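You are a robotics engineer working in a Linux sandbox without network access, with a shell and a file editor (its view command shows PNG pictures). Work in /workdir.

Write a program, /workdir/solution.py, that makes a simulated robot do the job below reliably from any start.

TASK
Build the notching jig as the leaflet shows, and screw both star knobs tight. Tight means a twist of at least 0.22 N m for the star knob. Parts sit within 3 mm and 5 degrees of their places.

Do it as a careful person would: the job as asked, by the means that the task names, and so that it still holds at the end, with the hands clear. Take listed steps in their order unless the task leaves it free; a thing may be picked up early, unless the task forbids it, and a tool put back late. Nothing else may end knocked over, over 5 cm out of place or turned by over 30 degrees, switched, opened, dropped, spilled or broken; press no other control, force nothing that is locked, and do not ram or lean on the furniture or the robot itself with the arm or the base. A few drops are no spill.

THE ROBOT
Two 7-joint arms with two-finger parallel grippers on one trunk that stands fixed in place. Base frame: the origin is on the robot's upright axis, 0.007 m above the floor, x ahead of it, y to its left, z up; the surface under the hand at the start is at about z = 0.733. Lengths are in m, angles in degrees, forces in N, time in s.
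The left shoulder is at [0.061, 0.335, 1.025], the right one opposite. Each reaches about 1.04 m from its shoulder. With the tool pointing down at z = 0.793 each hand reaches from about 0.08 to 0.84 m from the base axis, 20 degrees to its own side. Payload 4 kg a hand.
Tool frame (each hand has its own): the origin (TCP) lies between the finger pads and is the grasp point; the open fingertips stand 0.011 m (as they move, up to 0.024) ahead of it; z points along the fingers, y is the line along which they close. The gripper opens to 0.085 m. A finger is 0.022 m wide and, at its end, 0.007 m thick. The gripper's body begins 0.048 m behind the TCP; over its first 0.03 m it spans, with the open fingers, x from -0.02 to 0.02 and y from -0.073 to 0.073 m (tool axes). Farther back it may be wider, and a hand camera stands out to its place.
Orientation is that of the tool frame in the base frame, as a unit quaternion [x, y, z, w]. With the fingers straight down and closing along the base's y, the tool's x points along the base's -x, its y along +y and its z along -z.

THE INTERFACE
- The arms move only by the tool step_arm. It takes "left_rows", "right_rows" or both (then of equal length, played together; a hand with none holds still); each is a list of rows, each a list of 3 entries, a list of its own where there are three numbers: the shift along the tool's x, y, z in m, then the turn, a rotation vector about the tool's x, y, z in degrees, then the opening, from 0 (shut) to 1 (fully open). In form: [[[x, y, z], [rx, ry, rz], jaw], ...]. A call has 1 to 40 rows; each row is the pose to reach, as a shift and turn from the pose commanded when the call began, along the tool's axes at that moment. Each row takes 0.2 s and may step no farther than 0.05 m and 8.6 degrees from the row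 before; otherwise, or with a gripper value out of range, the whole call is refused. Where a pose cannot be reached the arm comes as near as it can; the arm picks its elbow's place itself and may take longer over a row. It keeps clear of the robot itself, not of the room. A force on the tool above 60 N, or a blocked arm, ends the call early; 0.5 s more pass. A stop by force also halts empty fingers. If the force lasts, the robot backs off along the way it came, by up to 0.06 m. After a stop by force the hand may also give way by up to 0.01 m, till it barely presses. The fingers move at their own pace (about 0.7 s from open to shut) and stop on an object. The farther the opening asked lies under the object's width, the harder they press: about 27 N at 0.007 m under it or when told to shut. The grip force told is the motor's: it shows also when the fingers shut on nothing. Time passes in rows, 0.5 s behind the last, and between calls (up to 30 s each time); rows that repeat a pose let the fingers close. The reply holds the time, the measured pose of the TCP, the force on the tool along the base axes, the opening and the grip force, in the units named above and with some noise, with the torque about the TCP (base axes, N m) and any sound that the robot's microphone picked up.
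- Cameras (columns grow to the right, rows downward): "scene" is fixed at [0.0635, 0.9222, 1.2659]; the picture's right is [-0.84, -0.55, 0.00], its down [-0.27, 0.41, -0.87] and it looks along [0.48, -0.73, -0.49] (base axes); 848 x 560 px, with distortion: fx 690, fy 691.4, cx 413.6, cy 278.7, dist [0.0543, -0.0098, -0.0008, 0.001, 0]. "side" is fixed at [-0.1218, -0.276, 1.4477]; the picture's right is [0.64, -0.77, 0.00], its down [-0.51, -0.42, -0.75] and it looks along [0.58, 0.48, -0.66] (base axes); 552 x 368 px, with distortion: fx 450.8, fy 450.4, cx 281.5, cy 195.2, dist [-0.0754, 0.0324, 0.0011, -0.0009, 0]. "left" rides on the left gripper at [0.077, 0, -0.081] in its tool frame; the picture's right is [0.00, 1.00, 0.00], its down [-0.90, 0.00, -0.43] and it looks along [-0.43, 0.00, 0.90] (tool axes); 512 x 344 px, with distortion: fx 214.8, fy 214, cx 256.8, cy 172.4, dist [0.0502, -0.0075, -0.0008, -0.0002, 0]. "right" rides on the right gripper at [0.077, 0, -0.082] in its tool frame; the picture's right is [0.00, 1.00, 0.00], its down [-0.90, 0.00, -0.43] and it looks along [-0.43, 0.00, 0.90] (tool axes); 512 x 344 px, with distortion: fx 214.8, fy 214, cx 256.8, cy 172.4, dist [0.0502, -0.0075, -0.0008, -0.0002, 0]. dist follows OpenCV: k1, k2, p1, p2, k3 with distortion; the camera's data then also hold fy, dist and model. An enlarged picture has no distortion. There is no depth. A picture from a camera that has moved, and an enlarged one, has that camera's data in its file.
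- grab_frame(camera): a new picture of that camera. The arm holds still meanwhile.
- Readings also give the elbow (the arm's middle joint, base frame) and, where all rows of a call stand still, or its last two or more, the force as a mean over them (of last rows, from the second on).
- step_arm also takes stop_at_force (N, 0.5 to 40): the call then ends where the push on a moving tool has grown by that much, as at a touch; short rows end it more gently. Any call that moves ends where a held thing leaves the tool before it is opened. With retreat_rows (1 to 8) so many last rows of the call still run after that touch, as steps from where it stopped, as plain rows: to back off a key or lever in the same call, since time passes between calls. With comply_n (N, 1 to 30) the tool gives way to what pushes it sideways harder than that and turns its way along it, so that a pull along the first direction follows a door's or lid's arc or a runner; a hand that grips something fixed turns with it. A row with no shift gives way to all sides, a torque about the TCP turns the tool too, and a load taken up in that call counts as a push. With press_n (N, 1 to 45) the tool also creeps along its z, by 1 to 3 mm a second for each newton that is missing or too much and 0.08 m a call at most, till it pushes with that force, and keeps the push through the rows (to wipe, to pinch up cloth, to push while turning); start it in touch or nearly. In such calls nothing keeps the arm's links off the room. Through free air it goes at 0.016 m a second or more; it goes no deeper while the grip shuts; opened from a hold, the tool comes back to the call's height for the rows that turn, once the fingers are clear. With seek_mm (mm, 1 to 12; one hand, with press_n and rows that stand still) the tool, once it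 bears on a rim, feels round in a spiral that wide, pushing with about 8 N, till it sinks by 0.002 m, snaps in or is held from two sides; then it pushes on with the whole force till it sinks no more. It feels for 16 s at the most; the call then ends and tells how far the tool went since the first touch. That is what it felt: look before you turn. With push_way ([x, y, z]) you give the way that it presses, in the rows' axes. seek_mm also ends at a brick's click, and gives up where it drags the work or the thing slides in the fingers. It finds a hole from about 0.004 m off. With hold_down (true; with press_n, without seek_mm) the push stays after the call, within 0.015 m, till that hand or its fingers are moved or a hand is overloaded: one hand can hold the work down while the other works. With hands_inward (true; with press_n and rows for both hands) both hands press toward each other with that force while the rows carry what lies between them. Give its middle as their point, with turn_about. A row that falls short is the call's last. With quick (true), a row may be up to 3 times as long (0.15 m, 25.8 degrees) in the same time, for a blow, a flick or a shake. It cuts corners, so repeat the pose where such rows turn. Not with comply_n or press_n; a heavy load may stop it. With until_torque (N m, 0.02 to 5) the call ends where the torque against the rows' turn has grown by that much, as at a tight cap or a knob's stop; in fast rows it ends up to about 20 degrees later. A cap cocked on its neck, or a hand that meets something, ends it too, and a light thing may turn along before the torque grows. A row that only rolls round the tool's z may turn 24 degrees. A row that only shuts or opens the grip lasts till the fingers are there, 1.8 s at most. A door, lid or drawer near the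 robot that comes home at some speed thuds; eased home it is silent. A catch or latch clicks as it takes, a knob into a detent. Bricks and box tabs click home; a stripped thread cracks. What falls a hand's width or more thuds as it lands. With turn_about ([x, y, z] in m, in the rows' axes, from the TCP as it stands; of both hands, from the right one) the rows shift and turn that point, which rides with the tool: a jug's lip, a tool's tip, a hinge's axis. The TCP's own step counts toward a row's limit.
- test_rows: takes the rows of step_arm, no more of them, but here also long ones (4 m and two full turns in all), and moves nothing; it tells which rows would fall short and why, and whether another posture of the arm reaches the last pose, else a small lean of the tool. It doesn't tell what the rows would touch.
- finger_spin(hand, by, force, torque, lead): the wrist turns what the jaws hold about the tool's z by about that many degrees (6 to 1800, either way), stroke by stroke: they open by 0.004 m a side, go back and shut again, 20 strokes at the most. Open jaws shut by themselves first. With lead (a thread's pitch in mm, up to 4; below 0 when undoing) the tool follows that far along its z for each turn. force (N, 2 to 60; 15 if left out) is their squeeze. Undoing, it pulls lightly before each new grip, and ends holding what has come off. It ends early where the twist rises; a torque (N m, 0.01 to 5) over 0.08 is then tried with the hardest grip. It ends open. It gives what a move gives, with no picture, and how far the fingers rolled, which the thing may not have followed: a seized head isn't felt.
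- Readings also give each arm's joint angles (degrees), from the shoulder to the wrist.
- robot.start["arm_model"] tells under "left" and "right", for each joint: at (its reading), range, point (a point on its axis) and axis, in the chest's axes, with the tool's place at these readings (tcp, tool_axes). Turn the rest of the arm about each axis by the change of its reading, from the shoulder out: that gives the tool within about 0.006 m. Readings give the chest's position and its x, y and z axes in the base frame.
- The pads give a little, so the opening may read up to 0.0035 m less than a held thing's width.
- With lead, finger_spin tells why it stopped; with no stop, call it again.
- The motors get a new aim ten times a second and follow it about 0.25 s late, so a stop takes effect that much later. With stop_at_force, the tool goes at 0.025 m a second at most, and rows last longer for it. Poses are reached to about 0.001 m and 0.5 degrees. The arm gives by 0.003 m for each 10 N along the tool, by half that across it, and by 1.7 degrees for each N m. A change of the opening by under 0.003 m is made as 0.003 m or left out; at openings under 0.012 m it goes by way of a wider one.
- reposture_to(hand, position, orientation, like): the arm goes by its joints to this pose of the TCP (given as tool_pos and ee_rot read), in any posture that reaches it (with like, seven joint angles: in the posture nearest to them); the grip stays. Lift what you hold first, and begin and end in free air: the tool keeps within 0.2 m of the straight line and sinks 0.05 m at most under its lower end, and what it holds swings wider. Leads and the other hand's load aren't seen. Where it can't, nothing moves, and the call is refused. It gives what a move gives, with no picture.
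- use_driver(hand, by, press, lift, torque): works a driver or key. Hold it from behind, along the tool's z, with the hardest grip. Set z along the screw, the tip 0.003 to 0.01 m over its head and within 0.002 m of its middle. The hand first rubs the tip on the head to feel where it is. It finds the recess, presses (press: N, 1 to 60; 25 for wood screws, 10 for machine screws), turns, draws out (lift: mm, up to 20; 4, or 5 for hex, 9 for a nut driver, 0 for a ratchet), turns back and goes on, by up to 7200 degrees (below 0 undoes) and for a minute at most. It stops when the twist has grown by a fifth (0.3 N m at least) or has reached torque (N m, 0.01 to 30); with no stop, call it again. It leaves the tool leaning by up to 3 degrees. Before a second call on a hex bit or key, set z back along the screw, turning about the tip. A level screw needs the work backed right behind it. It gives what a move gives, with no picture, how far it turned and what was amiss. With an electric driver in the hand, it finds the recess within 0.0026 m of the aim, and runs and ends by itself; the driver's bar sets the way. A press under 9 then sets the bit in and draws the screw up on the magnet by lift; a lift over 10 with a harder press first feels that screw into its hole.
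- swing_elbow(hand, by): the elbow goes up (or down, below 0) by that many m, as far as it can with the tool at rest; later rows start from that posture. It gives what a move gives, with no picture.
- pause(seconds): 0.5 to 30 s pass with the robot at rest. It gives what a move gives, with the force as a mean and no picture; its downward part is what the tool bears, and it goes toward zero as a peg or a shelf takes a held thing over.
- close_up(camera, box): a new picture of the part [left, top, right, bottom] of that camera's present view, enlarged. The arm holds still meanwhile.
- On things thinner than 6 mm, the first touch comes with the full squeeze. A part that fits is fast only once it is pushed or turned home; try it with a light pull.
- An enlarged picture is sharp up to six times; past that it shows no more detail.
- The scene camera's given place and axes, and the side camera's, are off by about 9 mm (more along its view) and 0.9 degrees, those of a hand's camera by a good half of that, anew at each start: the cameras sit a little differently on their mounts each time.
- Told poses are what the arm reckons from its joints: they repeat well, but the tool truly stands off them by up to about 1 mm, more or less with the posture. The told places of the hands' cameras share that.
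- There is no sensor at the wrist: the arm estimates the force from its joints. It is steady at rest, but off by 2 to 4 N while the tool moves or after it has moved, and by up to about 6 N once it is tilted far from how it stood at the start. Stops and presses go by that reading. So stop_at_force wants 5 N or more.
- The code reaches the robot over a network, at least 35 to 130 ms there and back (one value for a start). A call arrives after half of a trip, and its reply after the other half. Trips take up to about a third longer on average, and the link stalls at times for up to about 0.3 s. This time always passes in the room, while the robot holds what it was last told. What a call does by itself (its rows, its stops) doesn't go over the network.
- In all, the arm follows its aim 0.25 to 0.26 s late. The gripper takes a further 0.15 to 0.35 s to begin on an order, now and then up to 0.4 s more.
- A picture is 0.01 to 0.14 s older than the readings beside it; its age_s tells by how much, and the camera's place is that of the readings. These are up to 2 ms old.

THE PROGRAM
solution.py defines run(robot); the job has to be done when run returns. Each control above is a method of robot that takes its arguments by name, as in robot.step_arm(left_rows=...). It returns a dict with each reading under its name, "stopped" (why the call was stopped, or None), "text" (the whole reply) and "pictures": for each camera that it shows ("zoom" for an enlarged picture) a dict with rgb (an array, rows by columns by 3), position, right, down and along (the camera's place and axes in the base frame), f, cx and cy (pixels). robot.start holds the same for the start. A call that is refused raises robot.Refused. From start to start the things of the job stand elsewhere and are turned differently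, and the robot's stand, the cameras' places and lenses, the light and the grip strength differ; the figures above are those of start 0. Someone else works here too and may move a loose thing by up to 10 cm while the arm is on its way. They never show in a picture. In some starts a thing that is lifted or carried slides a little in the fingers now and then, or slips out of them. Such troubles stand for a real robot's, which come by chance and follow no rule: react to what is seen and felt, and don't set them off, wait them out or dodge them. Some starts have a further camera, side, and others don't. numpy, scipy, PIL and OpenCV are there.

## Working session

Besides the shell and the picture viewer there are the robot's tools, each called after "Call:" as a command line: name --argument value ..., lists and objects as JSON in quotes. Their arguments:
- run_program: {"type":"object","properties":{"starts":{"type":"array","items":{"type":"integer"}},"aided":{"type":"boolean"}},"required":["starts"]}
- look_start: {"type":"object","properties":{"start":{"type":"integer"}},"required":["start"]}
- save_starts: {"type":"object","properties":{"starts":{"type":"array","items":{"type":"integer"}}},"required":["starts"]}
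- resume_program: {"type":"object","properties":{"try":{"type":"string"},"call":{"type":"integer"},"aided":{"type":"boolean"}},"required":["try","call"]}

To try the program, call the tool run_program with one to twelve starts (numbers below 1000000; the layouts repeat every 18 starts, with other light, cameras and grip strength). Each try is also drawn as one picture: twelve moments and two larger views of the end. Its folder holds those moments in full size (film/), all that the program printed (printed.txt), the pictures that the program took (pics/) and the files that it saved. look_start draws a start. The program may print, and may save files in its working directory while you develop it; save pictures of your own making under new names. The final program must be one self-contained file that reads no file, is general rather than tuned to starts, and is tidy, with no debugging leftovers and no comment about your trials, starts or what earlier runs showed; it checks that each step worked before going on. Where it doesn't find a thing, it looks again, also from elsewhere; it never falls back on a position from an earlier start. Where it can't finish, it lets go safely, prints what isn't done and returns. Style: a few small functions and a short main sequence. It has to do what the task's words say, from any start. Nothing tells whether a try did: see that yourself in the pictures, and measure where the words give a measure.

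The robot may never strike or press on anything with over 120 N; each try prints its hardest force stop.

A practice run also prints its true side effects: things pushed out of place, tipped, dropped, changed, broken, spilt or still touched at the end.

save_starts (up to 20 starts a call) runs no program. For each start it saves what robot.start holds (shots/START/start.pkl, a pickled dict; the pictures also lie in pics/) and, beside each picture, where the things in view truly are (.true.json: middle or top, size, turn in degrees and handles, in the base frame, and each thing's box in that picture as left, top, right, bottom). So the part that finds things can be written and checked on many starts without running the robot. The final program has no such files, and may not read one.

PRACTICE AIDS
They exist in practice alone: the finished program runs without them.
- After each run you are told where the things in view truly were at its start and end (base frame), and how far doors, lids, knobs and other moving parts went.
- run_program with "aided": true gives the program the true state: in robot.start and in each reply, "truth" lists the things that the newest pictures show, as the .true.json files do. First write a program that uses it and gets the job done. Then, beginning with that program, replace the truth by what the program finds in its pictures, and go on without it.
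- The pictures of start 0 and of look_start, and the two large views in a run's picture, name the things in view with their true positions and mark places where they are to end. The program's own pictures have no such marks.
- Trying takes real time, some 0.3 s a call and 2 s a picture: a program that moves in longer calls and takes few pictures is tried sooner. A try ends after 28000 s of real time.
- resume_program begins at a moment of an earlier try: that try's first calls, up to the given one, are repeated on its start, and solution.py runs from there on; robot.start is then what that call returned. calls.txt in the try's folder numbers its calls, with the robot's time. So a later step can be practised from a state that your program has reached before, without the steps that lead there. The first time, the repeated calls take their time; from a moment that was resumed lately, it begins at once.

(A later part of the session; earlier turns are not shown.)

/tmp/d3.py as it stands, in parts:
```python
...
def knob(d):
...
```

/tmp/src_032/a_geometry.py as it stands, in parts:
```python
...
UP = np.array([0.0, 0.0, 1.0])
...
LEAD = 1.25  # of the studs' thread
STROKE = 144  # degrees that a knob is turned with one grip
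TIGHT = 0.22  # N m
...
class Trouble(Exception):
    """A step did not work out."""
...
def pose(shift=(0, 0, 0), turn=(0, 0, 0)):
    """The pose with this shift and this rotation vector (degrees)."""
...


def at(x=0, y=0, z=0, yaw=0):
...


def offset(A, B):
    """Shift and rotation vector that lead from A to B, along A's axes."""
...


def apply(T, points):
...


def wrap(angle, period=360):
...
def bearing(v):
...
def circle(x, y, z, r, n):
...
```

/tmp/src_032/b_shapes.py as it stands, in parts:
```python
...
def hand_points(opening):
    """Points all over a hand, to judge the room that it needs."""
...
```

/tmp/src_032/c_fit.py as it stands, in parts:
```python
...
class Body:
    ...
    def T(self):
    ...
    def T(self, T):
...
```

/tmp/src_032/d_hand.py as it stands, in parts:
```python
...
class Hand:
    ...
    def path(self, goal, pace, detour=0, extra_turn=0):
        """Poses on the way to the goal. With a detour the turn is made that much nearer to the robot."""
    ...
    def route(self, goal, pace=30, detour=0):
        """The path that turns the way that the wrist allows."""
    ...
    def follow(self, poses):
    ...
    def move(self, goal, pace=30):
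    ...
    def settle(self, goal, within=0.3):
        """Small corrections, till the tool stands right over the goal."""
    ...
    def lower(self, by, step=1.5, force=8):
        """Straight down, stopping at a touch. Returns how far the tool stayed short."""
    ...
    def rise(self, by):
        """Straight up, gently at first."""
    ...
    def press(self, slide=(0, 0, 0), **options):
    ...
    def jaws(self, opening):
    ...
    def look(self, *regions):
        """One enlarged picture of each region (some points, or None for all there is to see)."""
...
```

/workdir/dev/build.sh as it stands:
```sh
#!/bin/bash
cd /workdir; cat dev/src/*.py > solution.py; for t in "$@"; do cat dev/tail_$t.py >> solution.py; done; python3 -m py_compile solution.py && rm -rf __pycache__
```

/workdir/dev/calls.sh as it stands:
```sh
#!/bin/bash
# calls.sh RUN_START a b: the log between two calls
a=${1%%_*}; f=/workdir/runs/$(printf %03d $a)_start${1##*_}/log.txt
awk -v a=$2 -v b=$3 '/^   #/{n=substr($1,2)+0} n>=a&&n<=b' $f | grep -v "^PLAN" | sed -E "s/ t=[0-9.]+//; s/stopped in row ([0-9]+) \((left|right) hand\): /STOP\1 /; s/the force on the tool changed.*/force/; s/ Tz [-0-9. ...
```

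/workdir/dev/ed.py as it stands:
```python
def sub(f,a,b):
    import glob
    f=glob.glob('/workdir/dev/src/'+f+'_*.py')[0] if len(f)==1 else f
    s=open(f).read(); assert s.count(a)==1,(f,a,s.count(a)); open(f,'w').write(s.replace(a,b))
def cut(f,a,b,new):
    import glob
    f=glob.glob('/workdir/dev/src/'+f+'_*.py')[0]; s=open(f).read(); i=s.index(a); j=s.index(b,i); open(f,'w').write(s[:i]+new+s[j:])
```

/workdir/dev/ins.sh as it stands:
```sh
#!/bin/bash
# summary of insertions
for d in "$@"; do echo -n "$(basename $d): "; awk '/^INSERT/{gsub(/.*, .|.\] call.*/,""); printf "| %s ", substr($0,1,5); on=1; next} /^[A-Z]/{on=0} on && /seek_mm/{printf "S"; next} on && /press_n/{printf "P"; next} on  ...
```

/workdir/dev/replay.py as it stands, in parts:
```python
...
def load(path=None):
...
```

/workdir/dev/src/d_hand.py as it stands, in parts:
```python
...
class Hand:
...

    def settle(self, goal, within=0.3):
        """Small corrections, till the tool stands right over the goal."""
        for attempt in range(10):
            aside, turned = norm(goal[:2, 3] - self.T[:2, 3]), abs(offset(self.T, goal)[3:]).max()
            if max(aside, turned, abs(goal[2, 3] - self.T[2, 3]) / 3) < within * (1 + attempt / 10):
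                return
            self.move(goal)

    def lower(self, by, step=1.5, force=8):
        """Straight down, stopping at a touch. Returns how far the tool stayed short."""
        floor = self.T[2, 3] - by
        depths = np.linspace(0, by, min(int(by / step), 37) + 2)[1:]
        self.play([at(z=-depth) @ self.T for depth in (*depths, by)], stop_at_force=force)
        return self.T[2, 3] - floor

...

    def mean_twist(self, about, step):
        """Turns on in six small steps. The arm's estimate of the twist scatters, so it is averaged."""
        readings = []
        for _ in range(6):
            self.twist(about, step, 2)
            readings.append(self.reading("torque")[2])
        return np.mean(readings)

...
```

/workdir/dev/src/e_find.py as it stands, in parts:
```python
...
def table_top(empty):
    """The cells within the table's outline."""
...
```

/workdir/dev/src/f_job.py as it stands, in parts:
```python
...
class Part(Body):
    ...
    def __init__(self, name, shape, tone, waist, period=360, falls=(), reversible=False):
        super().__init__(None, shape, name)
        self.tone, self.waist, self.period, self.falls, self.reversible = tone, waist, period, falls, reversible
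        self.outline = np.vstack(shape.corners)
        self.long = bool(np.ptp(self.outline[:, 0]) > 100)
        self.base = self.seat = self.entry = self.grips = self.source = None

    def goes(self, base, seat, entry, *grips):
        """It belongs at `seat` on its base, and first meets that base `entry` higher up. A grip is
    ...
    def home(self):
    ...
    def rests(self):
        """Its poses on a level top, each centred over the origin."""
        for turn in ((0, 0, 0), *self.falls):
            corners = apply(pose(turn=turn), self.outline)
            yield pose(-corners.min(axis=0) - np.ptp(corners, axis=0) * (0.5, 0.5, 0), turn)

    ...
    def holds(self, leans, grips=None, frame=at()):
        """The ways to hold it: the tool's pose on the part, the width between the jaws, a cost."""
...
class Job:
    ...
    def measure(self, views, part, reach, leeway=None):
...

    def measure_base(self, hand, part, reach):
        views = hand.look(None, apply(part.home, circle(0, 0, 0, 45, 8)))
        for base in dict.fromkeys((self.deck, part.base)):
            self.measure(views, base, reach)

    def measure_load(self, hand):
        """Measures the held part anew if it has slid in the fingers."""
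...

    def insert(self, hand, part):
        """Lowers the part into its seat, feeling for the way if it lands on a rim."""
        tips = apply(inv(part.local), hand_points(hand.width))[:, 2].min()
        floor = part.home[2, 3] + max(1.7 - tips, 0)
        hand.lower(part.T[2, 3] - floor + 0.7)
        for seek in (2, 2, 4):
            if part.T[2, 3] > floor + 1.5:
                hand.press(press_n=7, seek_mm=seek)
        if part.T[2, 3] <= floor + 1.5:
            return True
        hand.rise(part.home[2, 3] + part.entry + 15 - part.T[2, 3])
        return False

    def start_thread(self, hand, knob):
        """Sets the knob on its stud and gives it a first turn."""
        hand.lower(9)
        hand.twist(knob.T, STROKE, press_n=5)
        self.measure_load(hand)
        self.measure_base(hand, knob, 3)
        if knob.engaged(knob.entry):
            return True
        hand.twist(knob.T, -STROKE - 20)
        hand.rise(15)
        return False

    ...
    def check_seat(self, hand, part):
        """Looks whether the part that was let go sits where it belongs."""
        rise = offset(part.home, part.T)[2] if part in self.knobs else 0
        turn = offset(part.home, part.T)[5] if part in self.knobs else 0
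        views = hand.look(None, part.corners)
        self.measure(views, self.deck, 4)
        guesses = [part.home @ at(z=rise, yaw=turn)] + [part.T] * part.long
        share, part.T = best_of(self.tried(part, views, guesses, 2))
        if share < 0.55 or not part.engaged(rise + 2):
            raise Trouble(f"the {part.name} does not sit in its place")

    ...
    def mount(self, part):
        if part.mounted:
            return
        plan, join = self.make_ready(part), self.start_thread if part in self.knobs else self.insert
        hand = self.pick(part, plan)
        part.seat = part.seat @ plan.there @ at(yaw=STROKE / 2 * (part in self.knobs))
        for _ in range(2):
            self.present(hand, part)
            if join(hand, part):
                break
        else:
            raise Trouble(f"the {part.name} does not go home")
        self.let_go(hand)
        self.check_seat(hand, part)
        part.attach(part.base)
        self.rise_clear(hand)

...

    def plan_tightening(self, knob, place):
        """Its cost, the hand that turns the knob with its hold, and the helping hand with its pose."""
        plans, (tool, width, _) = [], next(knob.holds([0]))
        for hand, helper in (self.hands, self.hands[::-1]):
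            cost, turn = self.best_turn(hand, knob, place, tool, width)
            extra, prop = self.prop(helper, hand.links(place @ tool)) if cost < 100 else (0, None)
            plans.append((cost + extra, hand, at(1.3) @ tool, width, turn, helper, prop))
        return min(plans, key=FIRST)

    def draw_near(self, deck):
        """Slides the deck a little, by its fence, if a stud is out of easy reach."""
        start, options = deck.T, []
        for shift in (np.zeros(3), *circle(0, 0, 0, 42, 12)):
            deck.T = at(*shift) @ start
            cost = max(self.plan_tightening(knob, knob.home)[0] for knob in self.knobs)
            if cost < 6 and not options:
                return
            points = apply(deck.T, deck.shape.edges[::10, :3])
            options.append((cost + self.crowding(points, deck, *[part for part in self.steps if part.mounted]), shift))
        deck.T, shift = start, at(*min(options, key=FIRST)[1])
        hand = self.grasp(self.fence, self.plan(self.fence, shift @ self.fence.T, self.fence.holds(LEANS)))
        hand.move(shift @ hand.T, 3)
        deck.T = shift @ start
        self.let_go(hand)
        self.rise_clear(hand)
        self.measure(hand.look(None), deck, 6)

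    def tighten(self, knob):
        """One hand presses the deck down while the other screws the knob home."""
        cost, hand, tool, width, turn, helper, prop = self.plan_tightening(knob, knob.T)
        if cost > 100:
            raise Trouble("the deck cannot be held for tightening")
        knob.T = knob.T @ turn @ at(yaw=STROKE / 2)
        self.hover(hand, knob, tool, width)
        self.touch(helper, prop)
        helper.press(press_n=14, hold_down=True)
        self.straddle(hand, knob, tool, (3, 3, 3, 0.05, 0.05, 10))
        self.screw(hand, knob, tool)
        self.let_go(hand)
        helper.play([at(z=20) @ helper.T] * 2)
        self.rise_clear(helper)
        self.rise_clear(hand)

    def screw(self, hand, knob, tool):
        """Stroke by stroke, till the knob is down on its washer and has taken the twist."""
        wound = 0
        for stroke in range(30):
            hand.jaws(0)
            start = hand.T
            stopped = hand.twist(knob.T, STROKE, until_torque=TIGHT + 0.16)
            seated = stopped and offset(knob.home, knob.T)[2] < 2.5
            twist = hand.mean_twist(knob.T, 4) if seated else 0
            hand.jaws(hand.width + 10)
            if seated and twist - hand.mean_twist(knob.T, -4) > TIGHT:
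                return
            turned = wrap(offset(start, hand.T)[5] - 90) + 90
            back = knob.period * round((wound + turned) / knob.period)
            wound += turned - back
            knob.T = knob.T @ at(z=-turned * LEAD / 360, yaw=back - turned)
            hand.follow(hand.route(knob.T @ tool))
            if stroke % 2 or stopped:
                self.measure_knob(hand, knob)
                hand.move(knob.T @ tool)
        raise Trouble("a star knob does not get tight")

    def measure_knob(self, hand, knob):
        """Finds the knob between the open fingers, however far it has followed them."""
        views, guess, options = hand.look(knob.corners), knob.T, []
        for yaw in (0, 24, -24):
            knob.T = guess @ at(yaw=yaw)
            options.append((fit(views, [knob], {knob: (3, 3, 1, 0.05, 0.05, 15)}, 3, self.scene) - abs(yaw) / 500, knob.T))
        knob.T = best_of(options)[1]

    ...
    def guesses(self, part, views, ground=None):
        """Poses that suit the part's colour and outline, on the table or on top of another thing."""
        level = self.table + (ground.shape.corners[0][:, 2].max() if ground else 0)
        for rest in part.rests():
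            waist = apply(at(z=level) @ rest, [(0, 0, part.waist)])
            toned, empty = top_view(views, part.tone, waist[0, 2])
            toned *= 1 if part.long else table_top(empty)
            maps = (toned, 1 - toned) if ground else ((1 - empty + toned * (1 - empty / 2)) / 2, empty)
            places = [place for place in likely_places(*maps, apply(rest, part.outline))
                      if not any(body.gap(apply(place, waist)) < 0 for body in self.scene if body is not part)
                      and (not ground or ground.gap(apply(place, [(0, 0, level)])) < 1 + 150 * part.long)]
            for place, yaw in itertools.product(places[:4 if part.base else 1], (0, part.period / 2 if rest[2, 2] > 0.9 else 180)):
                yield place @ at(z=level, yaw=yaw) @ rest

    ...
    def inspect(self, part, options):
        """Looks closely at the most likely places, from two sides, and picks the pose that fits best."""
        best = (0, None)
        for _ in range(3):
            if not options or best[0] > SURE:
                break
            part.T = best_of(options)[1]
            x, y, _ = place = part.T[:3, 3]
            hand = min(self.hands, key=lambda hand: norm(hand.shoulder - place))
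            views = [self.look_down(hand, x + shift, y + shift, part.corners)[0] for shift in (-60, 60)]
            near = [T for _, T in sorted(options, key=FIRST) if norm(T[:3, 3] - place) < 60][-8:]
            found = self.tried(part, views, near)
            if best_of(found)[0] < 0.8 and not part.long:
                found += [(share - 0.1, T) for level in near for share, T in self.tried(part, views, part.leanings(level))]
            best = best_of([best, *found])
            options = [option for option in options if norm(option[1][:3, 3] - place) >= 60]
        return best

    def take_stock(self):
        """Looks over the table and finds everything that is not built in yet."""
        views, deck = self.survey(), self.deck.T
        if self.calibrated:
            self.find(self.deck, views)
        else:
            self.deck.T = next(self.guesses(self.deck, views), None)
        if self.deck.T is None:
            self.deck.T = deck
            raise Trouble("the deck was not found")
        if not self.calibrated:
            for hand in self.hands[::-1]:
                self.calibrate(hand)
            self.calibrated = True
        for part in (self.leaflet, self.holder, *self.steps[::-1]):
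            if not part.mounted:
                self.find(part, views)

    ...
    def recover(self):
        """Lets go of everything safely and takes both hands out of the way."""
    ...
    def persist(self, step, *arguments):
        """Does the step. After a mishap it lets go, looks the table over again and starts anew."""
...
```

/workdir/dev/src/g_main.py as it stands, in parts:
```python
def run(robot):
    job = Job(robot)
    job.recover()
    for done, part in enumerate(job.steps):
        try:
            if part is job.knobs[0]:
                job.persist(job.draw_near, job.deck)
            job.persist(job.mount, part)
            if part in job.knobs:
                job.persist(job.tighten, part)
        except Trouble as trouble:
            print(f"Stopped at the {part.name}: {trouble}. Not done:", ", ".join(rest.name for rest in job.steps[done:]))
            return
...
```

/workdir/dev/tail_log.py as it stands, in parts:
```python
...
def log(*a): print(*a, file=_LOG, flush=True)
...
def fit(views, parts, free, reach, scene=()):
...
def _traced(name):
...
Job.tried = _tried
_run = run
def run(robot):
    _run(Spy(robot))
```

```bash
cd /workdir; python3 - <<'E'
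import sys; sys.path.insert(0,'dev')
from ed import *
# finding
sub('f','''            toned *= 1 if part.long else table_top(empty)
            maps = (toned, 1 - toned) if ground else ((1 - empty + toned * (1 - empty / 2)) / 2, empty)
''','''            toned, by_outline = (toned, 0.5) if part.long else (toned * table_top(empty), 0.2)
            filled = by_outline * (1 - empty) + (1 - by_outline) * toned * (1 - empty / 2)
            maps = (toned, 1 - toned) if ground else (filled, empty)
''')
sub('f','''        for part in (self.leaflet, self.holder, *self.steps[::-1]):''','''        for part in (self.leaflet, self.holder, self.bridge, self.fence, self.stop, *self.knobs, *self.washers, self.index):''')
sub('f','''        for turn in ((0, 0, 0), *self.falls):
            corners''','''        yield at()
        for turn in self.falls:
            corners''')
# settling
cut('d','    def settle(','    def lower(','''    def settle(self, goal, within=0.3):
        """Small corrections, till the tool and the ends of what it holds stand right over the goal."""
        lever = 2 if self.load and self.load.long else 1
        for attempt in range(10):
            miss = offset(self.T, goal)
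            aside, high = norm(goal[:2, 3] - self.T[:2, 3]), abs(goal[2, 3] - self.T[2, 3])
            if max(aside, high / 3, *abs(miss[3:]) * (1, 1, lever)) < within * (1 + attempt / 10):
                return
            self.move(self.T @ pose(*0.6 * miss.reshape(2, 3)) if attempt else goal)

''')
# backing out
sub('f','''        for seek in (2, 2, 4):
            if part.T[2, 3] > floor + 1.5:
                hand.press(press_n=7, seek_mm=seek)
        if part.T[2, 3] <= floor + 1.5:
            return True
        hand.rise(part.home[2, 3] + part.entry + 15 - part.T[2, 3])
        return False
''','''        for seek in (2,) if part.long else (2, 2, 4):
            if part.T[2, 3] > floor + 1.5:
                hand.press(press_n=7, seek_mm=seek)
        if part.T[2, 3] <= floor + 1.5:
            return True
        self.back_out(hand, part)
        return False

    def back_out(self, hand, part):
        """Lifts the part off its seat. A long one is levelled first, as it jams if it is askew."""
        if part.long:
            self.measure_load(hand)
            level = at(*part.T[:3, 3] + 125 * abs(part.T[2, 0]) * UP, bearing(part.T[:, 0]))
            hand.follow([hand.T @ pose(*k / 8 * offset(hand.T, level @ inv(part.local)).reshape(2, 3)) for k in range(1, 9)])
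        hand.rise(max(part.home[2, 3] + part.entry + 15 - part.T[2, 3], 1))
''')
sub('f','''        for _ in range(2):
            self.present''','''        for _ in range(3):
            self.present''')
# base measured in check_seat too
sub('f','''    def measure_base(self, hand, part, reach):
        views = hand.look(None, apply(part.home, circle(0, 0, 0, 45, 8)))
''','''    def measure_base(self, hand, part, reach, views=None):
        views = views or hand.look(None, apply(part.home, circle(0, 0, 0, 45, 8)))
''')
sub('f','''        self.measure(views, self.deck, 4)
''','''        self.measure_base(hand, part, 4, views)
''')
# reach for tightening
sub('f','''    def draw_near(self, deck):
        """Slides the deck a little, by its fence, if a stud is out of easy reach."""
        start, options = deck.T, []
        for shift in (np.zeros(3), *circle(0, 0, 0, 42, 12)):
            deck.T = at(*shift) @ start
            cost = max(self.plan_tightening(knob, knob.home)[0] for knob in self.knobs)
''','''    def draw_near(self, *knobs):
        """Slides the deck a little, by its fence, if the stud for a knob is out of easy reach."""
        deck, start, options = self.deck, self.deck.T, []
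        for shift in (np.zeros(3), *circle(0, 0, 0, 44, 16)):
            deck.T = at(*shift) @ start
            cost = max(self.plan_tightening(knob, knob.home)[0] for knob in knobs)
''')
sub('f','''        cost, hand, tool, width, turn, helper, prop = self.plan_tightening(knob, knob.T)
''','''        self.draw_near(knob)
        cost, hand, tool, width, turn, helper, prop = self.plan_tightening(knob)
''')
sub('f','''self.plan_tightening(knob, knob.home)[0]''','''self.plan_tightening(knob)[0]''')
sub('f','''    def plan_tightening(self, knob, place):''','''    def plan_tightening(self, knob):''')
sub('f','''        plans, (tool, width, _) = [], next(knob.holds([0]))
''','''        plans, (tool, width, _) = [], next(knob.holds([0]))
        place = knob.T if knob.mounted else knob.home @ at(z=knob.entry)
''')
sub('g','job.persist(job.draw_near, job.deck)','job.persist(job.draw_near, *job.knobs)')
# tightness
sub('f','''        self.base = self.seat = self.entry = self.grips = self.source = None
''','''        self.base = self.seat = self.entry = self.grips = self.source = None
        self.turned = 0
''')
sub('f','''        hand.twist(knob.T, STROKE, press_n=5)
''','''        hand.twist(knob.T, STROKE, press_n=5)
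        knob.turned = STROKE
''')
cut('f','    def screw(','    def measure_knob(','''    def screw(self, hand, knob, tool):
        """Stroke by stroke, till the knob has run down its thread and takes the twist with a margin."""
        wound = 0
        for stroke in range(30):
            hand.jaws(0)
            start = hand.T
            stopped = hand.twist(knob.T, STROKE, until_torque=TIGHT + 0.16)
            travel = (knob.turned + hand.rolled(start)) * LEAD / 360
            seated = stopped and travel > knob.entry - 1.3 and offset(knob.home, knob.T)[2] < 2.5
            twist = hand.mean_twist(knob.T, 4) if seated else 0
            hand.jaws(hand.width + 10)
            if seated and twist - hand.mean_twist(knob.T, -4) > TIGHT + 0.1:
                return
            turned = hand.rolled(start)
            back = knob.period * round((wound + turned) / knob.period)
            wound, knob.turned = wound + turned - back, knob.turned + turned
            knob.T = knob.T @ at(z=-turned * LEAD / 360, yaw=back - turned)
            hand.follow(hand.route(knob.T @ tool))
            if stroke % 2 or stopped:
                self.measure_knob(hand, knob)
                hand.move(knob.T @ tool)
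        raise Trouble("a star knob does not get tight")

''')
sub('d','''    def mean_twist(''','''    def rolled(self, start):
        """How far the tool has turned clockwise since it stood at that pose."""
        return wrap(offset(start, self.T)[5] - 90) + 90

    def mean_twist(''')
E
cat dev/plans.py; (time python3 dev/plans.py > /tmp/plans_b.txt) 2>&1 | grep real; diff /tmp/plans_a.txt /tmp/plans_b.txt | head -40
```

```text
import sys; sys.path.insert(0,'/workdir/dev')
from replay import *; import json, time
from multiprocessing import Pool
S=load(); exec(open('/workdir/dev/truth.py').read(),S.__dict__)
def things(n): return [t for f in glob.glob(f'/workdir/shots/{n}/pics/*.true.json') for t in json.load(open(f))['things']]
def one(n):
    R=types.SimpleNamespace(start=pickle.load(open(f'/workdir/shots/{n}/start.pkl','rb'))); job=S.Job(R); S.from_truth(job,things(n)); job.table=job.deck.T[2,3]; out=[]; t=time.time()
    for p in job.steps:
        if p is job.knobs[0]:
            def grasp(part,plan): out.append(f'SHIFT {plan.hand.side[0]}{plan.cost:.0f}'); raise Done()
            job.grasp=grasp
            try: job.draw_near(job.deck)
            except Done as e:
                L=e.__traceback__.tb_next.tb_frame.f_locals; job.deck.T=L['shift']@job.deck.T
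        job.pick=lambda part,plan: out.append(f'RELAY {plan.hand.side[0]}{plan.cost:.0f}')
        job.set_down=lambda hand,T: setattr(p,'T',T)
        r=job.make_ready(p); s=f'{p.name[0]}:{r[1].side[0]}{r[0]:.0f}/{np.degrees(np.arccos(-r[2][2,2])):.0f}'; p.T=p.home; p.attach(p.base)
        tip=S.offset(r.tool,r.tipped)[3]
        if abs(tip)>1: s+=f'T{tip:.0f}'
        if p in job.knobs:
            r=job.plan_tightening(p,p.T); s+=f'[{r[1].side[0]}{r[0]:.0f}]'
        out.append(s)
    return f'{n} '+' '.join(out)
if __name__=='__main__':
    with Pool(os.cpu_count()) as P: print('\n'.join(P.map(one,[int(a) for a in sys.argv[1:]] or range(18))))
real	0m23.378s
1,18d0
< 0 i:r4/0 f:l3/0 w:r1/0 w:l2/10 s:l0/0[r1] s:l1/0[l1] s:l1/10 b:l1/0
< 1 i:l4/0 f:l0/0 w:r1/0 w:r1/0 s:l0/0[r1] s:r0/0[r1] s:r0/0 b:l0/0
< 2 i:l4/0 f:l0/0 w:l4/30 w:r3/20 SHIFT l1 s:l1/0[l3] s:r0/0[r1] s:l2/20 b:l0/0
< 3 i:l4/0 f:l5/0T-7 w:l2/10 w:r1/0 SHIFT l0 s:l0/0[l9] RELAY r2 s:r0/0[r1] s:r1/10 b:l0/0
< 4 i:l4/0 f:l0/0 w:l2/0 w:r1/0 s:l0/0[l0] s:r0/0[r0] s:r0/0 b:l1/0
< 5 i:l4/10 f:l1/0 w:l4/30 w:r3/20 SHIFT l2 s:l0/0[l1] s:l1/0[r2] s:l2/20 b:l1/0
< 6 i:r4/0 f:l1/10 w:l1/0 w:r1/0 s:l0/0[l0] s:r0/0[r1] s:l0/0 b:l1/10
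< 7 i:r4/0 f:l1/0 w:l1/0 w:r1/0 s:l0/0[r2] s:r0/0[r2] s:l0/0 b:l1/10
< 8 i:l4/0 f:l0/0 w:l1/0 w:r1/0 s:l0/0[r1] s:r0/0[r1] s:l0/0 b:l0/0
< 9 i:l4/0 f:l0/0 w:r1/0 w:r1/0 s:r0/0[l1] s:l0/0[l1] s:l0/0 b:l1/0
< 10 i:l4/0 f:l2/20 w:l1/0 w:l1/0 SHIFT l1 s:l0/0[l0] s:l0/0[r1] s:l0/0 b:l1/10
< 11 i:r4/0 f:l2/10 w:r1/0 w:l1/0 s:l0/0[r0] s:l0/0[l0] s:l0/0 b:l1/10
< 12 i:l4/0 f:l1/0 w:r1/0 w:l1/0 s:l0/0[l1] s:l0/0[l1] s:l0/0 b:l1/0
< 13 i:l4/0 f:l1/0 w:r2/0 w:r1/0 s:r1/0[l0] s:l0/0[r0] s:l1/0 b:l0/0
< 14 i:l4/0 f:l0/0 w:r2/0 w:r1/0 s:r1/0[r2] s:r0/0[r1] s:r0/0 b:l0/0
< 15 i:r5/10 f:l0/0 w:l1/0 w:r1/0 s:l0/0[l0] s:l0/0[r1] s:l0/0 b:l1/10
< 16 i:l4/0 f:l2/10 w:l2/10 w:l2/10 SHIFT l0 s:l0/0[l1] s:l1/0[l1] s:l0/0 b:l7/40
< 17 i:l4/10 f:l2/0 w:l1/0 w:r3/20 s:r0/0[r1] s:l2/0[l3] s:r0/0 b:l1/0
```

```bash
cd /workdir; sed -i 's/job.draw_near(job.deck)/job.draw_near(*job.knobs)/; s/job.plan_tightening(p,p.T)/job.plan_tightening(p)/' dev/plans.py; (time python3 dev/plans.py > /tmp/plans_b.txt) 2>&1 | tail -8; diff /tmp/plans_a.txt /tmp/plans_b.txt | head -40
```

```text
real	2m17.167s
user	4m11.393s
sys	0m0.072s
3c3
< 2 i:l4/0 f:l0/0 w:l4/30 w:r3/20 SHIFT l1 s:l1/0[l3] s:r0/0[r1] s:l2/20 b:l0/0
---
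> 2 i:l4/0 f:l0/0 w:l4/30 w:r3/20 SHIFT l1 s:l1/0[l3] s:l0/0[r1] s:l2/20 b:l0/0
11c11
< 10 i:l4/0 f:l2/20 w:l1/0 w:l1/0 SHIFT l1 s:l0/0[l0] s:l0/0[r1] s:l0/0 b:l1/10
---
> 10 i:l4/0 f:l2/20 w:l1/0 w:l1/0 SHIFT l0 s:l0/0[l0] s:l0/0[r1] s:l0/0 b:l1/10
17c17
< 16 i:l4/0 f:l2/10 w:l2/10 w:l2/10 SHIFT l0 s:l0/0[l1] s:l1/0[l1] s:l0/0 b:l7/40
---
> 16 i:l4/0 f:l2/10 w:l2/10 w:l2/10 SHIFT l0 s:l0/0[l1] s:l0/0[l1] s:l0/0 b:l7/40
```

```bash
cd /workdir; python3 - <<'E'
import sys; sys.path.insert(0,'dev')
from ed import *
sub('f','''        self.draw_near(knob)
''','''        if self.plan_tightening(knob)[0] > 100:
            self.draw_near(knob)
''')
E
cat > dev/tail_miss.py <<'E'

# ======== development tail: aims long parts badly on the first two presentations
_pr = Job.present
def _present(self, hand, part):
    _pr(self, hand, part)
    part.n = getattr(part, 'n', 0) + 1
    if part.long and part.n <= 2:
        rng = np.random.default_rng(self.robot.n); half = 125 if part is self.fence else 100
        end, miss = rng.choice((-half, half)), rng.choice((-1, 1)) * rng.uniform(2, 4.5)
        print('MISS', part.name, end, round(miss, 1), end='; ')
        hand.move(part.T @ at(-end) @ at(yaw=np.degrees(miss / 2 / end)) @ at(end) @ inv(part.local))
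Job.present = _present
_traced('back_out')
def _run(robot):
    job = Job(robot); job.recover()
    for part in (job.fence, job.bridge): job.persist(job.mount, part)
    job.recover()
E
dev/build.sh log miss
```

```text
(no output)
```

Call:
run_program --starts '[34,28,41,30]' --aided true

```text
start 34: the program ran to its end; ended at 262 s after 124 calls; force stops 0; side effects: none; picture: runs/033_start34/film.png
truly, at the start (base frame, m): jig deck middle [0.656, 0.198, 0.781], turned 9.0 degrees; low bridge middle [0.873, 0.397, 0.763], turned -41.0 degrees; dark index block middle [0.398, -0.135, 0.753], turned 69.0 degrees; notched fence middle [0.776, 0.377, 0.775], turned -42.0 degrees; stop block middle [0.432, -0.071, 0.768], turned 168.0 degrees; washer middle [0.635, -0.092, 0.77], turned -127.0 degrees; washer middle [0.603, -0.135, 0.77], turned -127.0 degrees; star knob middle [0.502, 0.016, 0.757], turned 39.0 degrees; star knob middle [0.377, -0.015, 0.757], turned 76.0 degrees; washer holder middle [0.604, -0.134, 0.759], turned -127.0 degrees; leaflet middle [0.85, -0.095, 0.877], turned -127.0 degrees
truly, at the end (base frame, m): jig deck middle [0.657, 0.198, 0.781], turned 10.0 degrees; low bridge middle [0.669, 0.129, 0.783], turned 10.0 degrees; dark index block middle [0.398, -0.135, 0.753], turned 69.0 degrees; notched fence middle [0.647, 0.255, 0.795], turned 10.0 degrees; stop block middle [0.432, -0.071, 0.768], turned 168.0 degrees; washer middle [0.635, -0.092, 0.77], turned -127.0 degrees; washer middle [0.603, -0.135, 0.77], turned -127.0 degrees; star knob middle [0.502, 0.016, 0.757], turned 39.0 degrees; star knob middle [0.377, -0.015, 0.757], turned 76.0 degrees
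MISS fence 125 2.0; MISS bridge 100 3.3;

start 28: the program ran to its end; ended at 249 s after 118 calls; force stops 0; side effects: none; picture: runs/033_start28/film.png
truly, at the start (base frame, m): jig deck middle [0.48, 0.294, 0.777], turned -83.0 degrees; low bridge middle [0.513, 0.583, 0.759], turned 29.0 degrees; dark index block middle [0.414, 0.078, 0.749], turned 92.0 degrees; notched fence middle [0.325, 0.393, 0.771], turned -85.0 degrees; stop block middle [0.64, 0.253, 0.764], turned 131.0 degrees; washer middle [0.592, 0.079, 0.766], turned -79.0 degrees; washer middle [0.603, 0.026, 0.766], turned -79.0 degrees; star knob middle [0.49, -0.088, 0.753], turned -155.0 degrees; star knob middle [0.653, 0.189, 0.753], turned 21.0 degrees; dark wedge middle [0.332, 0.74, 0.784], turned -83.0 degrees; dark wedge middle [0.325, 0.799, 0.784], turned -83.0 degrees; wedge holder middle [0.328, 0.77, 0.755], turned -83.0 degrees; washer holder middle [0.602, 0.028, 0.755], turned -79.0 degrees; leaflet middle [0.81, 0.302, 0.873], turned -84.0 degrees
truly, at the end (base frame, m): jig deck middle [0.479, 0.297, 0.777], turned -82.0 degrees; low bridge middle [0.41, 0.288, 0.779], turned -82.0 degrees; dark index block middle [0.414, 0.078, 0.749], turned 92.0 degrees; notched fence middle [0.537, 0.305, 0.791], turned -82.0 degrees; stop block middle [0.64, 0.253, 0.764], turned 131.0 degrees; washer middle [0.592, 0.079, 0.766], turned -79.0 degrees; washer middle [0.603, 0.026, 0.766], turned -79.0 degrees; star knob middle [0.49, -0.088, 0.753], turned -155.0 degrees; star knob middle [0.653, 0.189, 0.753], turned 21.0 degrees; dark wedge middle [0.332, 0.74, 0.784], turned -83.0 degrees; dark wedge middle [0.325, 0.799, 0.784], turned -83.0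 degrees; wedge holder middle [0.328, 0.77, 0.755], turned -83.0 degrees
MISS fence 125 2.0; MISS bridge 100 2.1;

start 41: the program ran to its end; ended at 581 s after 279 calls; force stops 0; side effects: none; picture: runs/033_start41/film.png
truly, at the start (base frame, m): jig deck middle [0.673, 0.183, 0.775], turned -105.0 degrees; low bridge middle [0.618, 0.527, 0.758], turned -162.0 degrees; dark index block middle [0.537, -0.044, 0.748], turned 24.0 degrees; notched fence middle [0.669, 0.392, 0.77], turned 3.0 degrees; stop block middle [0.564, -0.223, 0.763], turned -139.0 degrees; washer middle [0.774, -0.047, 0.764], turned -97.0 degrees; washer middle [0.767, -0.1, 0.764], turned -97.0 degrees; star knob middle [0.48, 0.261, 0.751], turned -19.0 degrees; star knob middle [0.549, -0.137, 0.751], turned -81.0 degrees
truly, at the end (base frame, m): jig deck middle [0.624, 0.432, 0.775], turned -177.0 degrees; low bridge middle [0.62, 0.502, 0.778], turned -178.0 degrees; dark index block middle [0.537, -0.044, 0.748], turned 24.0 degrees; notched fence middle [0.627, 0.374, 0.79], turned -177.0 degrees; stop block middle [0.564, -0.223, 0.763], turned -139.0 degrees; washer middle [0.774, -0.047, 0.764], turned -97.0 degrees; washer middle [0.767, -0.1, 0.764], turned -97.0 degrees; star knob middle [0.48, 0.261, 0.751], turned -19.0 degrees; star knob middle [0.549, -0.137, 0.751], turned -81.0 degrees; dark wedge middle [0.506, 0.63, 0.783], turned -84.0 degrees; dark wedge middle [0.5, 0.69, 0.783], turned -84.0 degrees; wedge holder middle [0.503, 0.66, 0.754], turned -84.0 degrees
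MISS fence 125 2.0; MISS bridge 100 3.7; SLID bridge 8; @ 116 Trouble: the deck is not where it was expected
SLID bridge 6; MISS bridge 100 4.0; SLID bridge 2; SLID bridge 3; @ 216 Trouble: the deck is not where it was expected
SLID bridge 3;

start 30: the program crashed; ended at 644 s after 279 calls; force stops 0; side effects: none; picture: runs/033_start30/film.png
truly, at the start (base frame, m): jig deck middle [0.454, 0.189, 0.783], turned 27.0 degrees; low bridge middle [0.531, 0.498, 0.766], turned -15.0 degrees; dark index block middle [0.599, 0.02, 0.756], turned -27.0 degrees; notched fence middle [0.385, 0.369, 0.778], turned -176.0 degrees; stop block middle [0.343, -0.195, 0.771], turned 179.0 degrees; washer middle [0.524, -0.035, 0.772], turned -87.0 degrees; washer middle [0.526, -0.089, 0.772], turned -87.0 degrees; star knob middle [0.369, -0.112, 0.759], turned 142.0 degrees; star knob middle [0.386, -0.041, 0.759], turned 4.0 degrees; washer holder middle [0.526, -0.087, 0.761], turned -87.0 degrees; leaflet middle [0.785, 0.084, 0.879], turned -83.0 degrees
truly, at the end (base frame, m): jig deck middle [0.398, 0.518, 0.819], turned 160.0 degrees; low bridge middle [0.536, 0.519, 0.756], turned -16.0 degrees; dark index block middle [0.599, 0.02, 0.756], turned -27.0 degrees; notched fence middle [0.386, 0.369, 0.778], turned -175.0 degrees; stop block middle [0.343, -0.195, 0.771], turned 179.0 degrees; washer middle [0.524, -0.035, 0.772], turned -87.0 degrees; washer middle [0.526, -0.089, 0.772], turned -87.0 degrees; star knob middle [0.369, -0.112, 0.759], turned 142.0 degrees; star knob middle [0.386, -0.041, 0.759], turned 4.0 degrees; dark wedge middle [0.31, 0.642, 0.791], turned -88.0 degrees; wedge holder middle [0.31, 0.669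, 0.762], turned -87.0 degrees
MISS fence 125 3.3; SLID fence 3; MISS fence 125 2.4; @ 98 Trouble: the deck is not where it was expected
SLID fence 5; @ 194 Trouble: the deck is not where it was expected
@ 224 Trouble: the deck was not found
@ 242 Trouble: the deck was not found
@ 260 Trouble: the deck was not found
@ 278 Trouble: the deck was not found
Traceback (most recent call last):
  File "solution.py", line 1535, in run
    _run(Spy(robot))
    ~~~~^^^^^^^^^^^^
  File "solution.py", line 1551, in _run
    for part in (job.fence, job.bridge): job.persist(job.mount, part)
                                         ~~~~~~~~~~~^^^^^^^^^^^^^^^^^
  File "solution.py", line 1445, in persist
    raise Trouble(f"it did not work in {ATTEMPTS} attempts")
<run_path>.Trouble: it did not work in 6 attempts
```

```bash
cd /workdir; dev/calls.sh 33_30 70 99 230 | sed -E 's/ q \[[^]]*\]//'; echo; dev/calls.sh 33_41 104 117 230 | sed -E 's/ q \[[^]]*\]//'; echo;  dev/calls.sh 33_41 204 217 230 | sed -E 's/ q \[[^]]*\]//'; dev/ins.sh runs/033_*
```

```text
 #70 step l 10r [-0.89 0.04 -2.3] [0. 1.1 0.] -> [427.9 242.5 854.7] F [0.0, 1.7, -3.3] w 19.9 23.4 
 #71 step l 8r [-0.1 -0.02 -25.54] [0. -0. -0.] -> [428.1 242.4 880.8] F [-0.3, -0.5, -3.4] w 19.9 23.3 
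PRESENT [left, fence] call 71
 #72 step l 4r [-0.25 -41.63 -19.31] [-0.3 -0.4 0.7] -> [447.4 205.8 900.] F [-0.8, 1.3, -3.0] w 19.9 23.7 
 held fence 0.76
 fit [deck] 2 r6 q=0.97 [0.66 -0.19 0.07 -0. 0. 0.04] @ [455.22 190.12 746.13] 26.52
 #77 step l 4r [-0.45 40.22 29.87] [0.1 -0.1 0.1] -> [429.9 242.5 870.1] F [1.8, 0.2, -1.6] w 19.9 23.8 
 held fence 0.79
 #80 step l 3r [0.45 -0.48 0.13] [-0.1 0.4 0.1] -> [430. 241.6 869.8] F [-0.5, 0.6, -2.8] w 19.9 23.9 
 #81 step l 3r [-0.02 0.19 -0.3] [0.1 -0.1 -0.2] -> [430. 241.5 870.5] F [0.8, 0.1, -2.4] w 19.9 23.8 
 #82 step l 3r [-0.05 0.25 0.12] [0.1 -0.1 0.1] -> [429.9 242.5 869.8] F [-0.9, 0.5, -2.6] w 19.9 23.6 
 #83 step l 3r [0.17 -0.32 -0.3] [0.1 -0.1 0.1] -> [429.6 241.6 870.7] F [-2.3, 0.5, -3.6] w 19.9 24.0 
 #84 step l 3r [-0.24 0.08 0.24] [-0. 0.2 0.1] -> [430. 241.7 870.4] F [0.8, 0.7, -3.2] w 19.9 23.6 
 #85 step l 3r [0. 0.14 0.06] [-0. -0.2 -0.2] -> [430. 241.8 870.4] F [0.9, 0.6, -3.2] w 19.9 23.5 
 #86 step l 3r [0.03 0.09 0.06] [-0. -0.2 -0.2] -> [430.2 241.6 869.7] F [-0.9, -0.6, -2.2] w 19.9 23.6 
 #87 step l 3r [0. 1.23 0.] [0. 0. -0.6] -> [429.4 243. 870.1] F [-1.4, 0.7, -3.2] w 19.9 24.2 
INSERT [left, fence] call 87
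 #88 step l 39r [0.06 0.26 58.7] [0. 0. 0.] {stop_at_force: 8} -> [428. 243. 852.6] F [-1.0, -0.1, -3.7] w 19.9 24.2 STOP14 force
 #89 step l 6r [-0. -0. 0.] [0. -0. -0.] {press_n: 7, seek_mm: 2} -> [428.6 243.3 851.3] F [0.0, 4.8, 3.0] w 19.9 23.6 {the left tool went since the first touch: [-0.0002, -0.0002, -0.0012]}
BACK_OUT [left, fence] call 89
 held fence 0.63
 SLID fence [-0.64 0.36 1.36 -0. -0. 0.]
 #92 step l 10r [-0.58 0.2 -1.56] [0.2 0.7 0.] -> [428.6 242.9 851.2] F [-1.0, 3.9, -1.7] w 19.9 24.0 
 #93 step l 8r [-0.11 -0.03 -27.75] [0. -0. 0.] -> [428.4 241.7 877.9] F [-2.0, 0.5, -8.8] w 19.9 24.1 
PRESENT [left, fence] call 93
 #94 step l 4r [-1.97 -41.36 -20.97] [-0.1 -0.4 0.] -> [448.4 206. 899.1] F [-0.7, 1.5, -8.4] w 19.9 23.9 
 held fence 0.59
 SLID fence [-0.74 -0.55 -0.58 -0. -0. 0.]
 fit [deck] 2 r6 q=0.01 [-0.76 -5.48 0. 0. 0. 0.4] @ [456.98 184.88 746.12] 26.92
TROUBLE the deck is not where it was expected 98
RECOVER [] call 98
 #99 step l 4r [0. -0. -1.] [0. -0. -0.] -> [448.1 206.6 900.3] F [-1.0, 1.6, -7.4] w 19.9 23.6 
SET_DOWN [left] call 99

 #104 step l 3r [0.15 0.56 -0.19] [0.1 0.1 -0.] -> [606.2 201.2 809.1] F [1.1, 0.2, -1.1] w 18.2 29.6 
 #105 step l 3r [0.02 1.86 -0.] [0. -0. -1.1] -> [608.2 200.6 808.5] F [0.8, 0.4, -0.2] w 18.2 30.3 
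INSERT [left, bridge] call 105
 #106 step l 15r [0.03 0.02 19.58] [0. -0. -0.] {stop_at_force: 8} -> [607.8 200.1 803.1] F [0.4, 0.0, 1.3] w 18.2 29.9 STOP8 force
 #107 step l 6r [-0. 0. 0.] [0. 0. -0.] {press_n: 7, seek_mm: 2} -> [606.5 200.3 798.1] F [-1.4, 1.6, 8.2] w 18.2 30.0 {the left tool went since the first touch: [-0.0015, 0.0003, -0.0047]}
BACK_OUT [left, bridge] call 107
 held bridge 0.61
 SLID bridge [-0.5 -0.18 -1.89 -0. -0. 0.04]
 #110 step l 10r [-0.57 -0.09 -2.04] [-0.1 0.9 -0.] -> [606.4 200.2 798.] F [0.0, 2.3, 4.9] w 18.2 29.9 
 #111 step l 7r [-0.19 0.02 -22.52] [-0. 0. -0.] -> [604.8 199.2 818.3] F [1.1, -0.3, -7.8] w 18.2 29.5 
PRESENT [left, bridge] call 111
 #112 step l 5r [0.35 49.56 -61.49] [-0.3 0.2 1.1] -> [653.2 187.7 879.3] F [0.0, 0.9, -6.8] w 18.2 29.7 
 held bridge 0.51
 SLID bridge [-3.83 -0.63 7.92 -0. 0. 0.02]
 fit [deck] 2 r6 q=0.01 [-0.33 1.36 0. 0. -0. 3.63] @ [674.86 182.94 738.69] -101.19
TROUBLE the deck is not where it was expected 116
RECOVER [] call 116
 #117 step l 4r [0. 0. -1.] [-0. -0. -0.] -> [653.1 187.3 880.6] F [0.3, 0.9, -7.2] w 18.2 30.5 
SET_DOWN [left] call 117

 #204 step l 3r [0.08 0.27 -0.06] [0.3 -0.2 0.] -> [628.8 503.4 808.6] F [0.3, -0.3, -0.9] w 18.2 30.2 
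 #205 step l 3r [-0.01 -2.02 0.] [0. -0. -1.2] -> [628. 505.2 809.3] F [0.6, -0.4, -0.7] w 18.2 30.0 
INSERT [left, bridge] call 205
 #206 step l 15r [-0.06 0.07 20.09] [0. 0. -0.] {stop_at_force: 8} -> [627.1 505.1 801.2] F [-0.1, -0.6, 0.4] w 18.2 29.9 STOP10 force
 #207 step l 6r [0. 0. 0.] [0. 0. -0.] {press_n: 7, seek_mm: 2} -> [627. 504.3 798.3] F [0.1, -4.2, 8.5] w 18.2 29.5 {the left tool went since the first touch: [-0.0002, -0.0007, -0.0028]}
BACK_OUT [left, bridge] call 207
 held bridge 0.56
 SLID bridge [0.26 0.03 0.72 -0.03 -2.4 0.72]
 #210 step l 10r [1.46 0.11 -5.74] [0.2 -2.7 -0.] -> [626.8 506.6 798.4] F [1.1, -2.1, -1.7] w 18.2 29.9 
 #211 step l 7r [-0.68 -0.08 -19.75] [-0. -0. -0.] -> [626.3 506.9 816.9] F [0.6, 0.0, -6.7] w 18.2 29.1 
PRESENT [left, bridge] call 211
 #212 step l 5r [-2.38 51.97 -61.44] [-1.2 0.2 1.4] -> [655.6 464.2 881.4] F [0.2, -0.5, -6.9] w 18.2 29.8 
 held bridge 0.52
 SLID bridge [0.62 -0.11 -0.3 0.52 -2.97 -0.43]
 fit [deck] 2 r6 q=0.01 [3.04 0.95 0. 0. -0. -2.71] @ [664.04 441.92 738.72] -150.1
TROUBLE the deck is not where it was expected 216
RECOVER [] call 216
 #217 step l 4r [-0.04 0.01 -1.] [0. -0. 0.] -> [656.1 463.3 880.8] F [0.9, -0.6, -6.9] w 18.2 29.9 
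SET_DOWN [left] call 217
033_start28: | fence fS| bridg l
033_start30: | fence fS| fence fS
033_start34: | fence fS| bridg fS
033_start41: | fence l| bridg fS| bridg fS| bridg fS
```

```bash
cd /workdir; python3 dev/sheet.py 33_30 85 99
```

```text
(no output)
```

```bash
cd /workdir; python3 - <<'E'
import sys; sys.path.insert(0,'dev')
from ed import *
cut('f','    def insert(','    def start_thread(','''    def tipping(self, hand):
        """The held long part's pose in the hand, fitted with a free pitch."""
        part, held = hand.load, hand.load.local
        fit(hand.look(None), [part], {part: (1, 0.2, 0.1, 0.03, 4, 0.1)}, 2, self.scene)
        part.local, seen = held, part.local
        return seen

    def enter(self, hand, part):
        """Sets a long part just on the tips of its pins. If one end catches, it tips in the fingers
        and would jam farther down, so it is swung to and fro till both ends are on."""
        for swing in (1, 1.6, 2.2, 0):
            before = self.tipping(hand)
            level = at(*part.T[:2, 3], part.home[2, 3] + part.entry - 4, bearing(part.T[:, 0]))
            hand.move(level @ inv(part.local), 1.5)
            slip = offset(before, self.tipping(hand))
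            if abs(slip[4]) < 0.4:
                return True
            part.local = part.local @ pose((slip[0], 0, 0), (0, slip[4], 0))
            hand.follow([part.T @ at(yaw=swing * np.sin(a)) @ inv(part.local) for a in np.linspace(0, 2 * np.pi, 13)])
        return False

    def insert(self, hand, part):
        """Lowers the part into its seat, feeling for the way if it lands on a rim."""
        tips = apply(inv(part.local), hand_points(hand.width))[:, 2].min()
        floor = part.home[2, 3] + max(1.7 - tips, 0)
        if not part.long or self.enter(hand, part):
            hand.lower(part.T[2, 3] - floor + 0.7)
            for seek in (2, 2, 4):
                if part.T[2, 3] > floor + 1.5:
                    hand.press(press_n=7, seek_mm=seek)
        if part.T[2, 3] <= floor + 1.5:
            return True
        hand.rise(part.home[2, 3] + part.entry + 15 - part.T[2, 3])
        return False

''')
sub('dev/tail_miss.py',"_traced('back_out')\n","")
sub('dev/tail_miss.py',"default_rng(self.robot.n)","default_rng(int(hand.T[0, 3] * 1000))")
sub('dev/tail_log.py',"_run = run\n","""_tp = Job.tipping
def _tipping(self, hand):
    T = _tp(self, hand); log('  TIP', offset(hand.load.local, T)); return T
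Job.tipping = _tipping
_run = run
""")
E
dev/build.sh log miss
```

```text
(no output)
```

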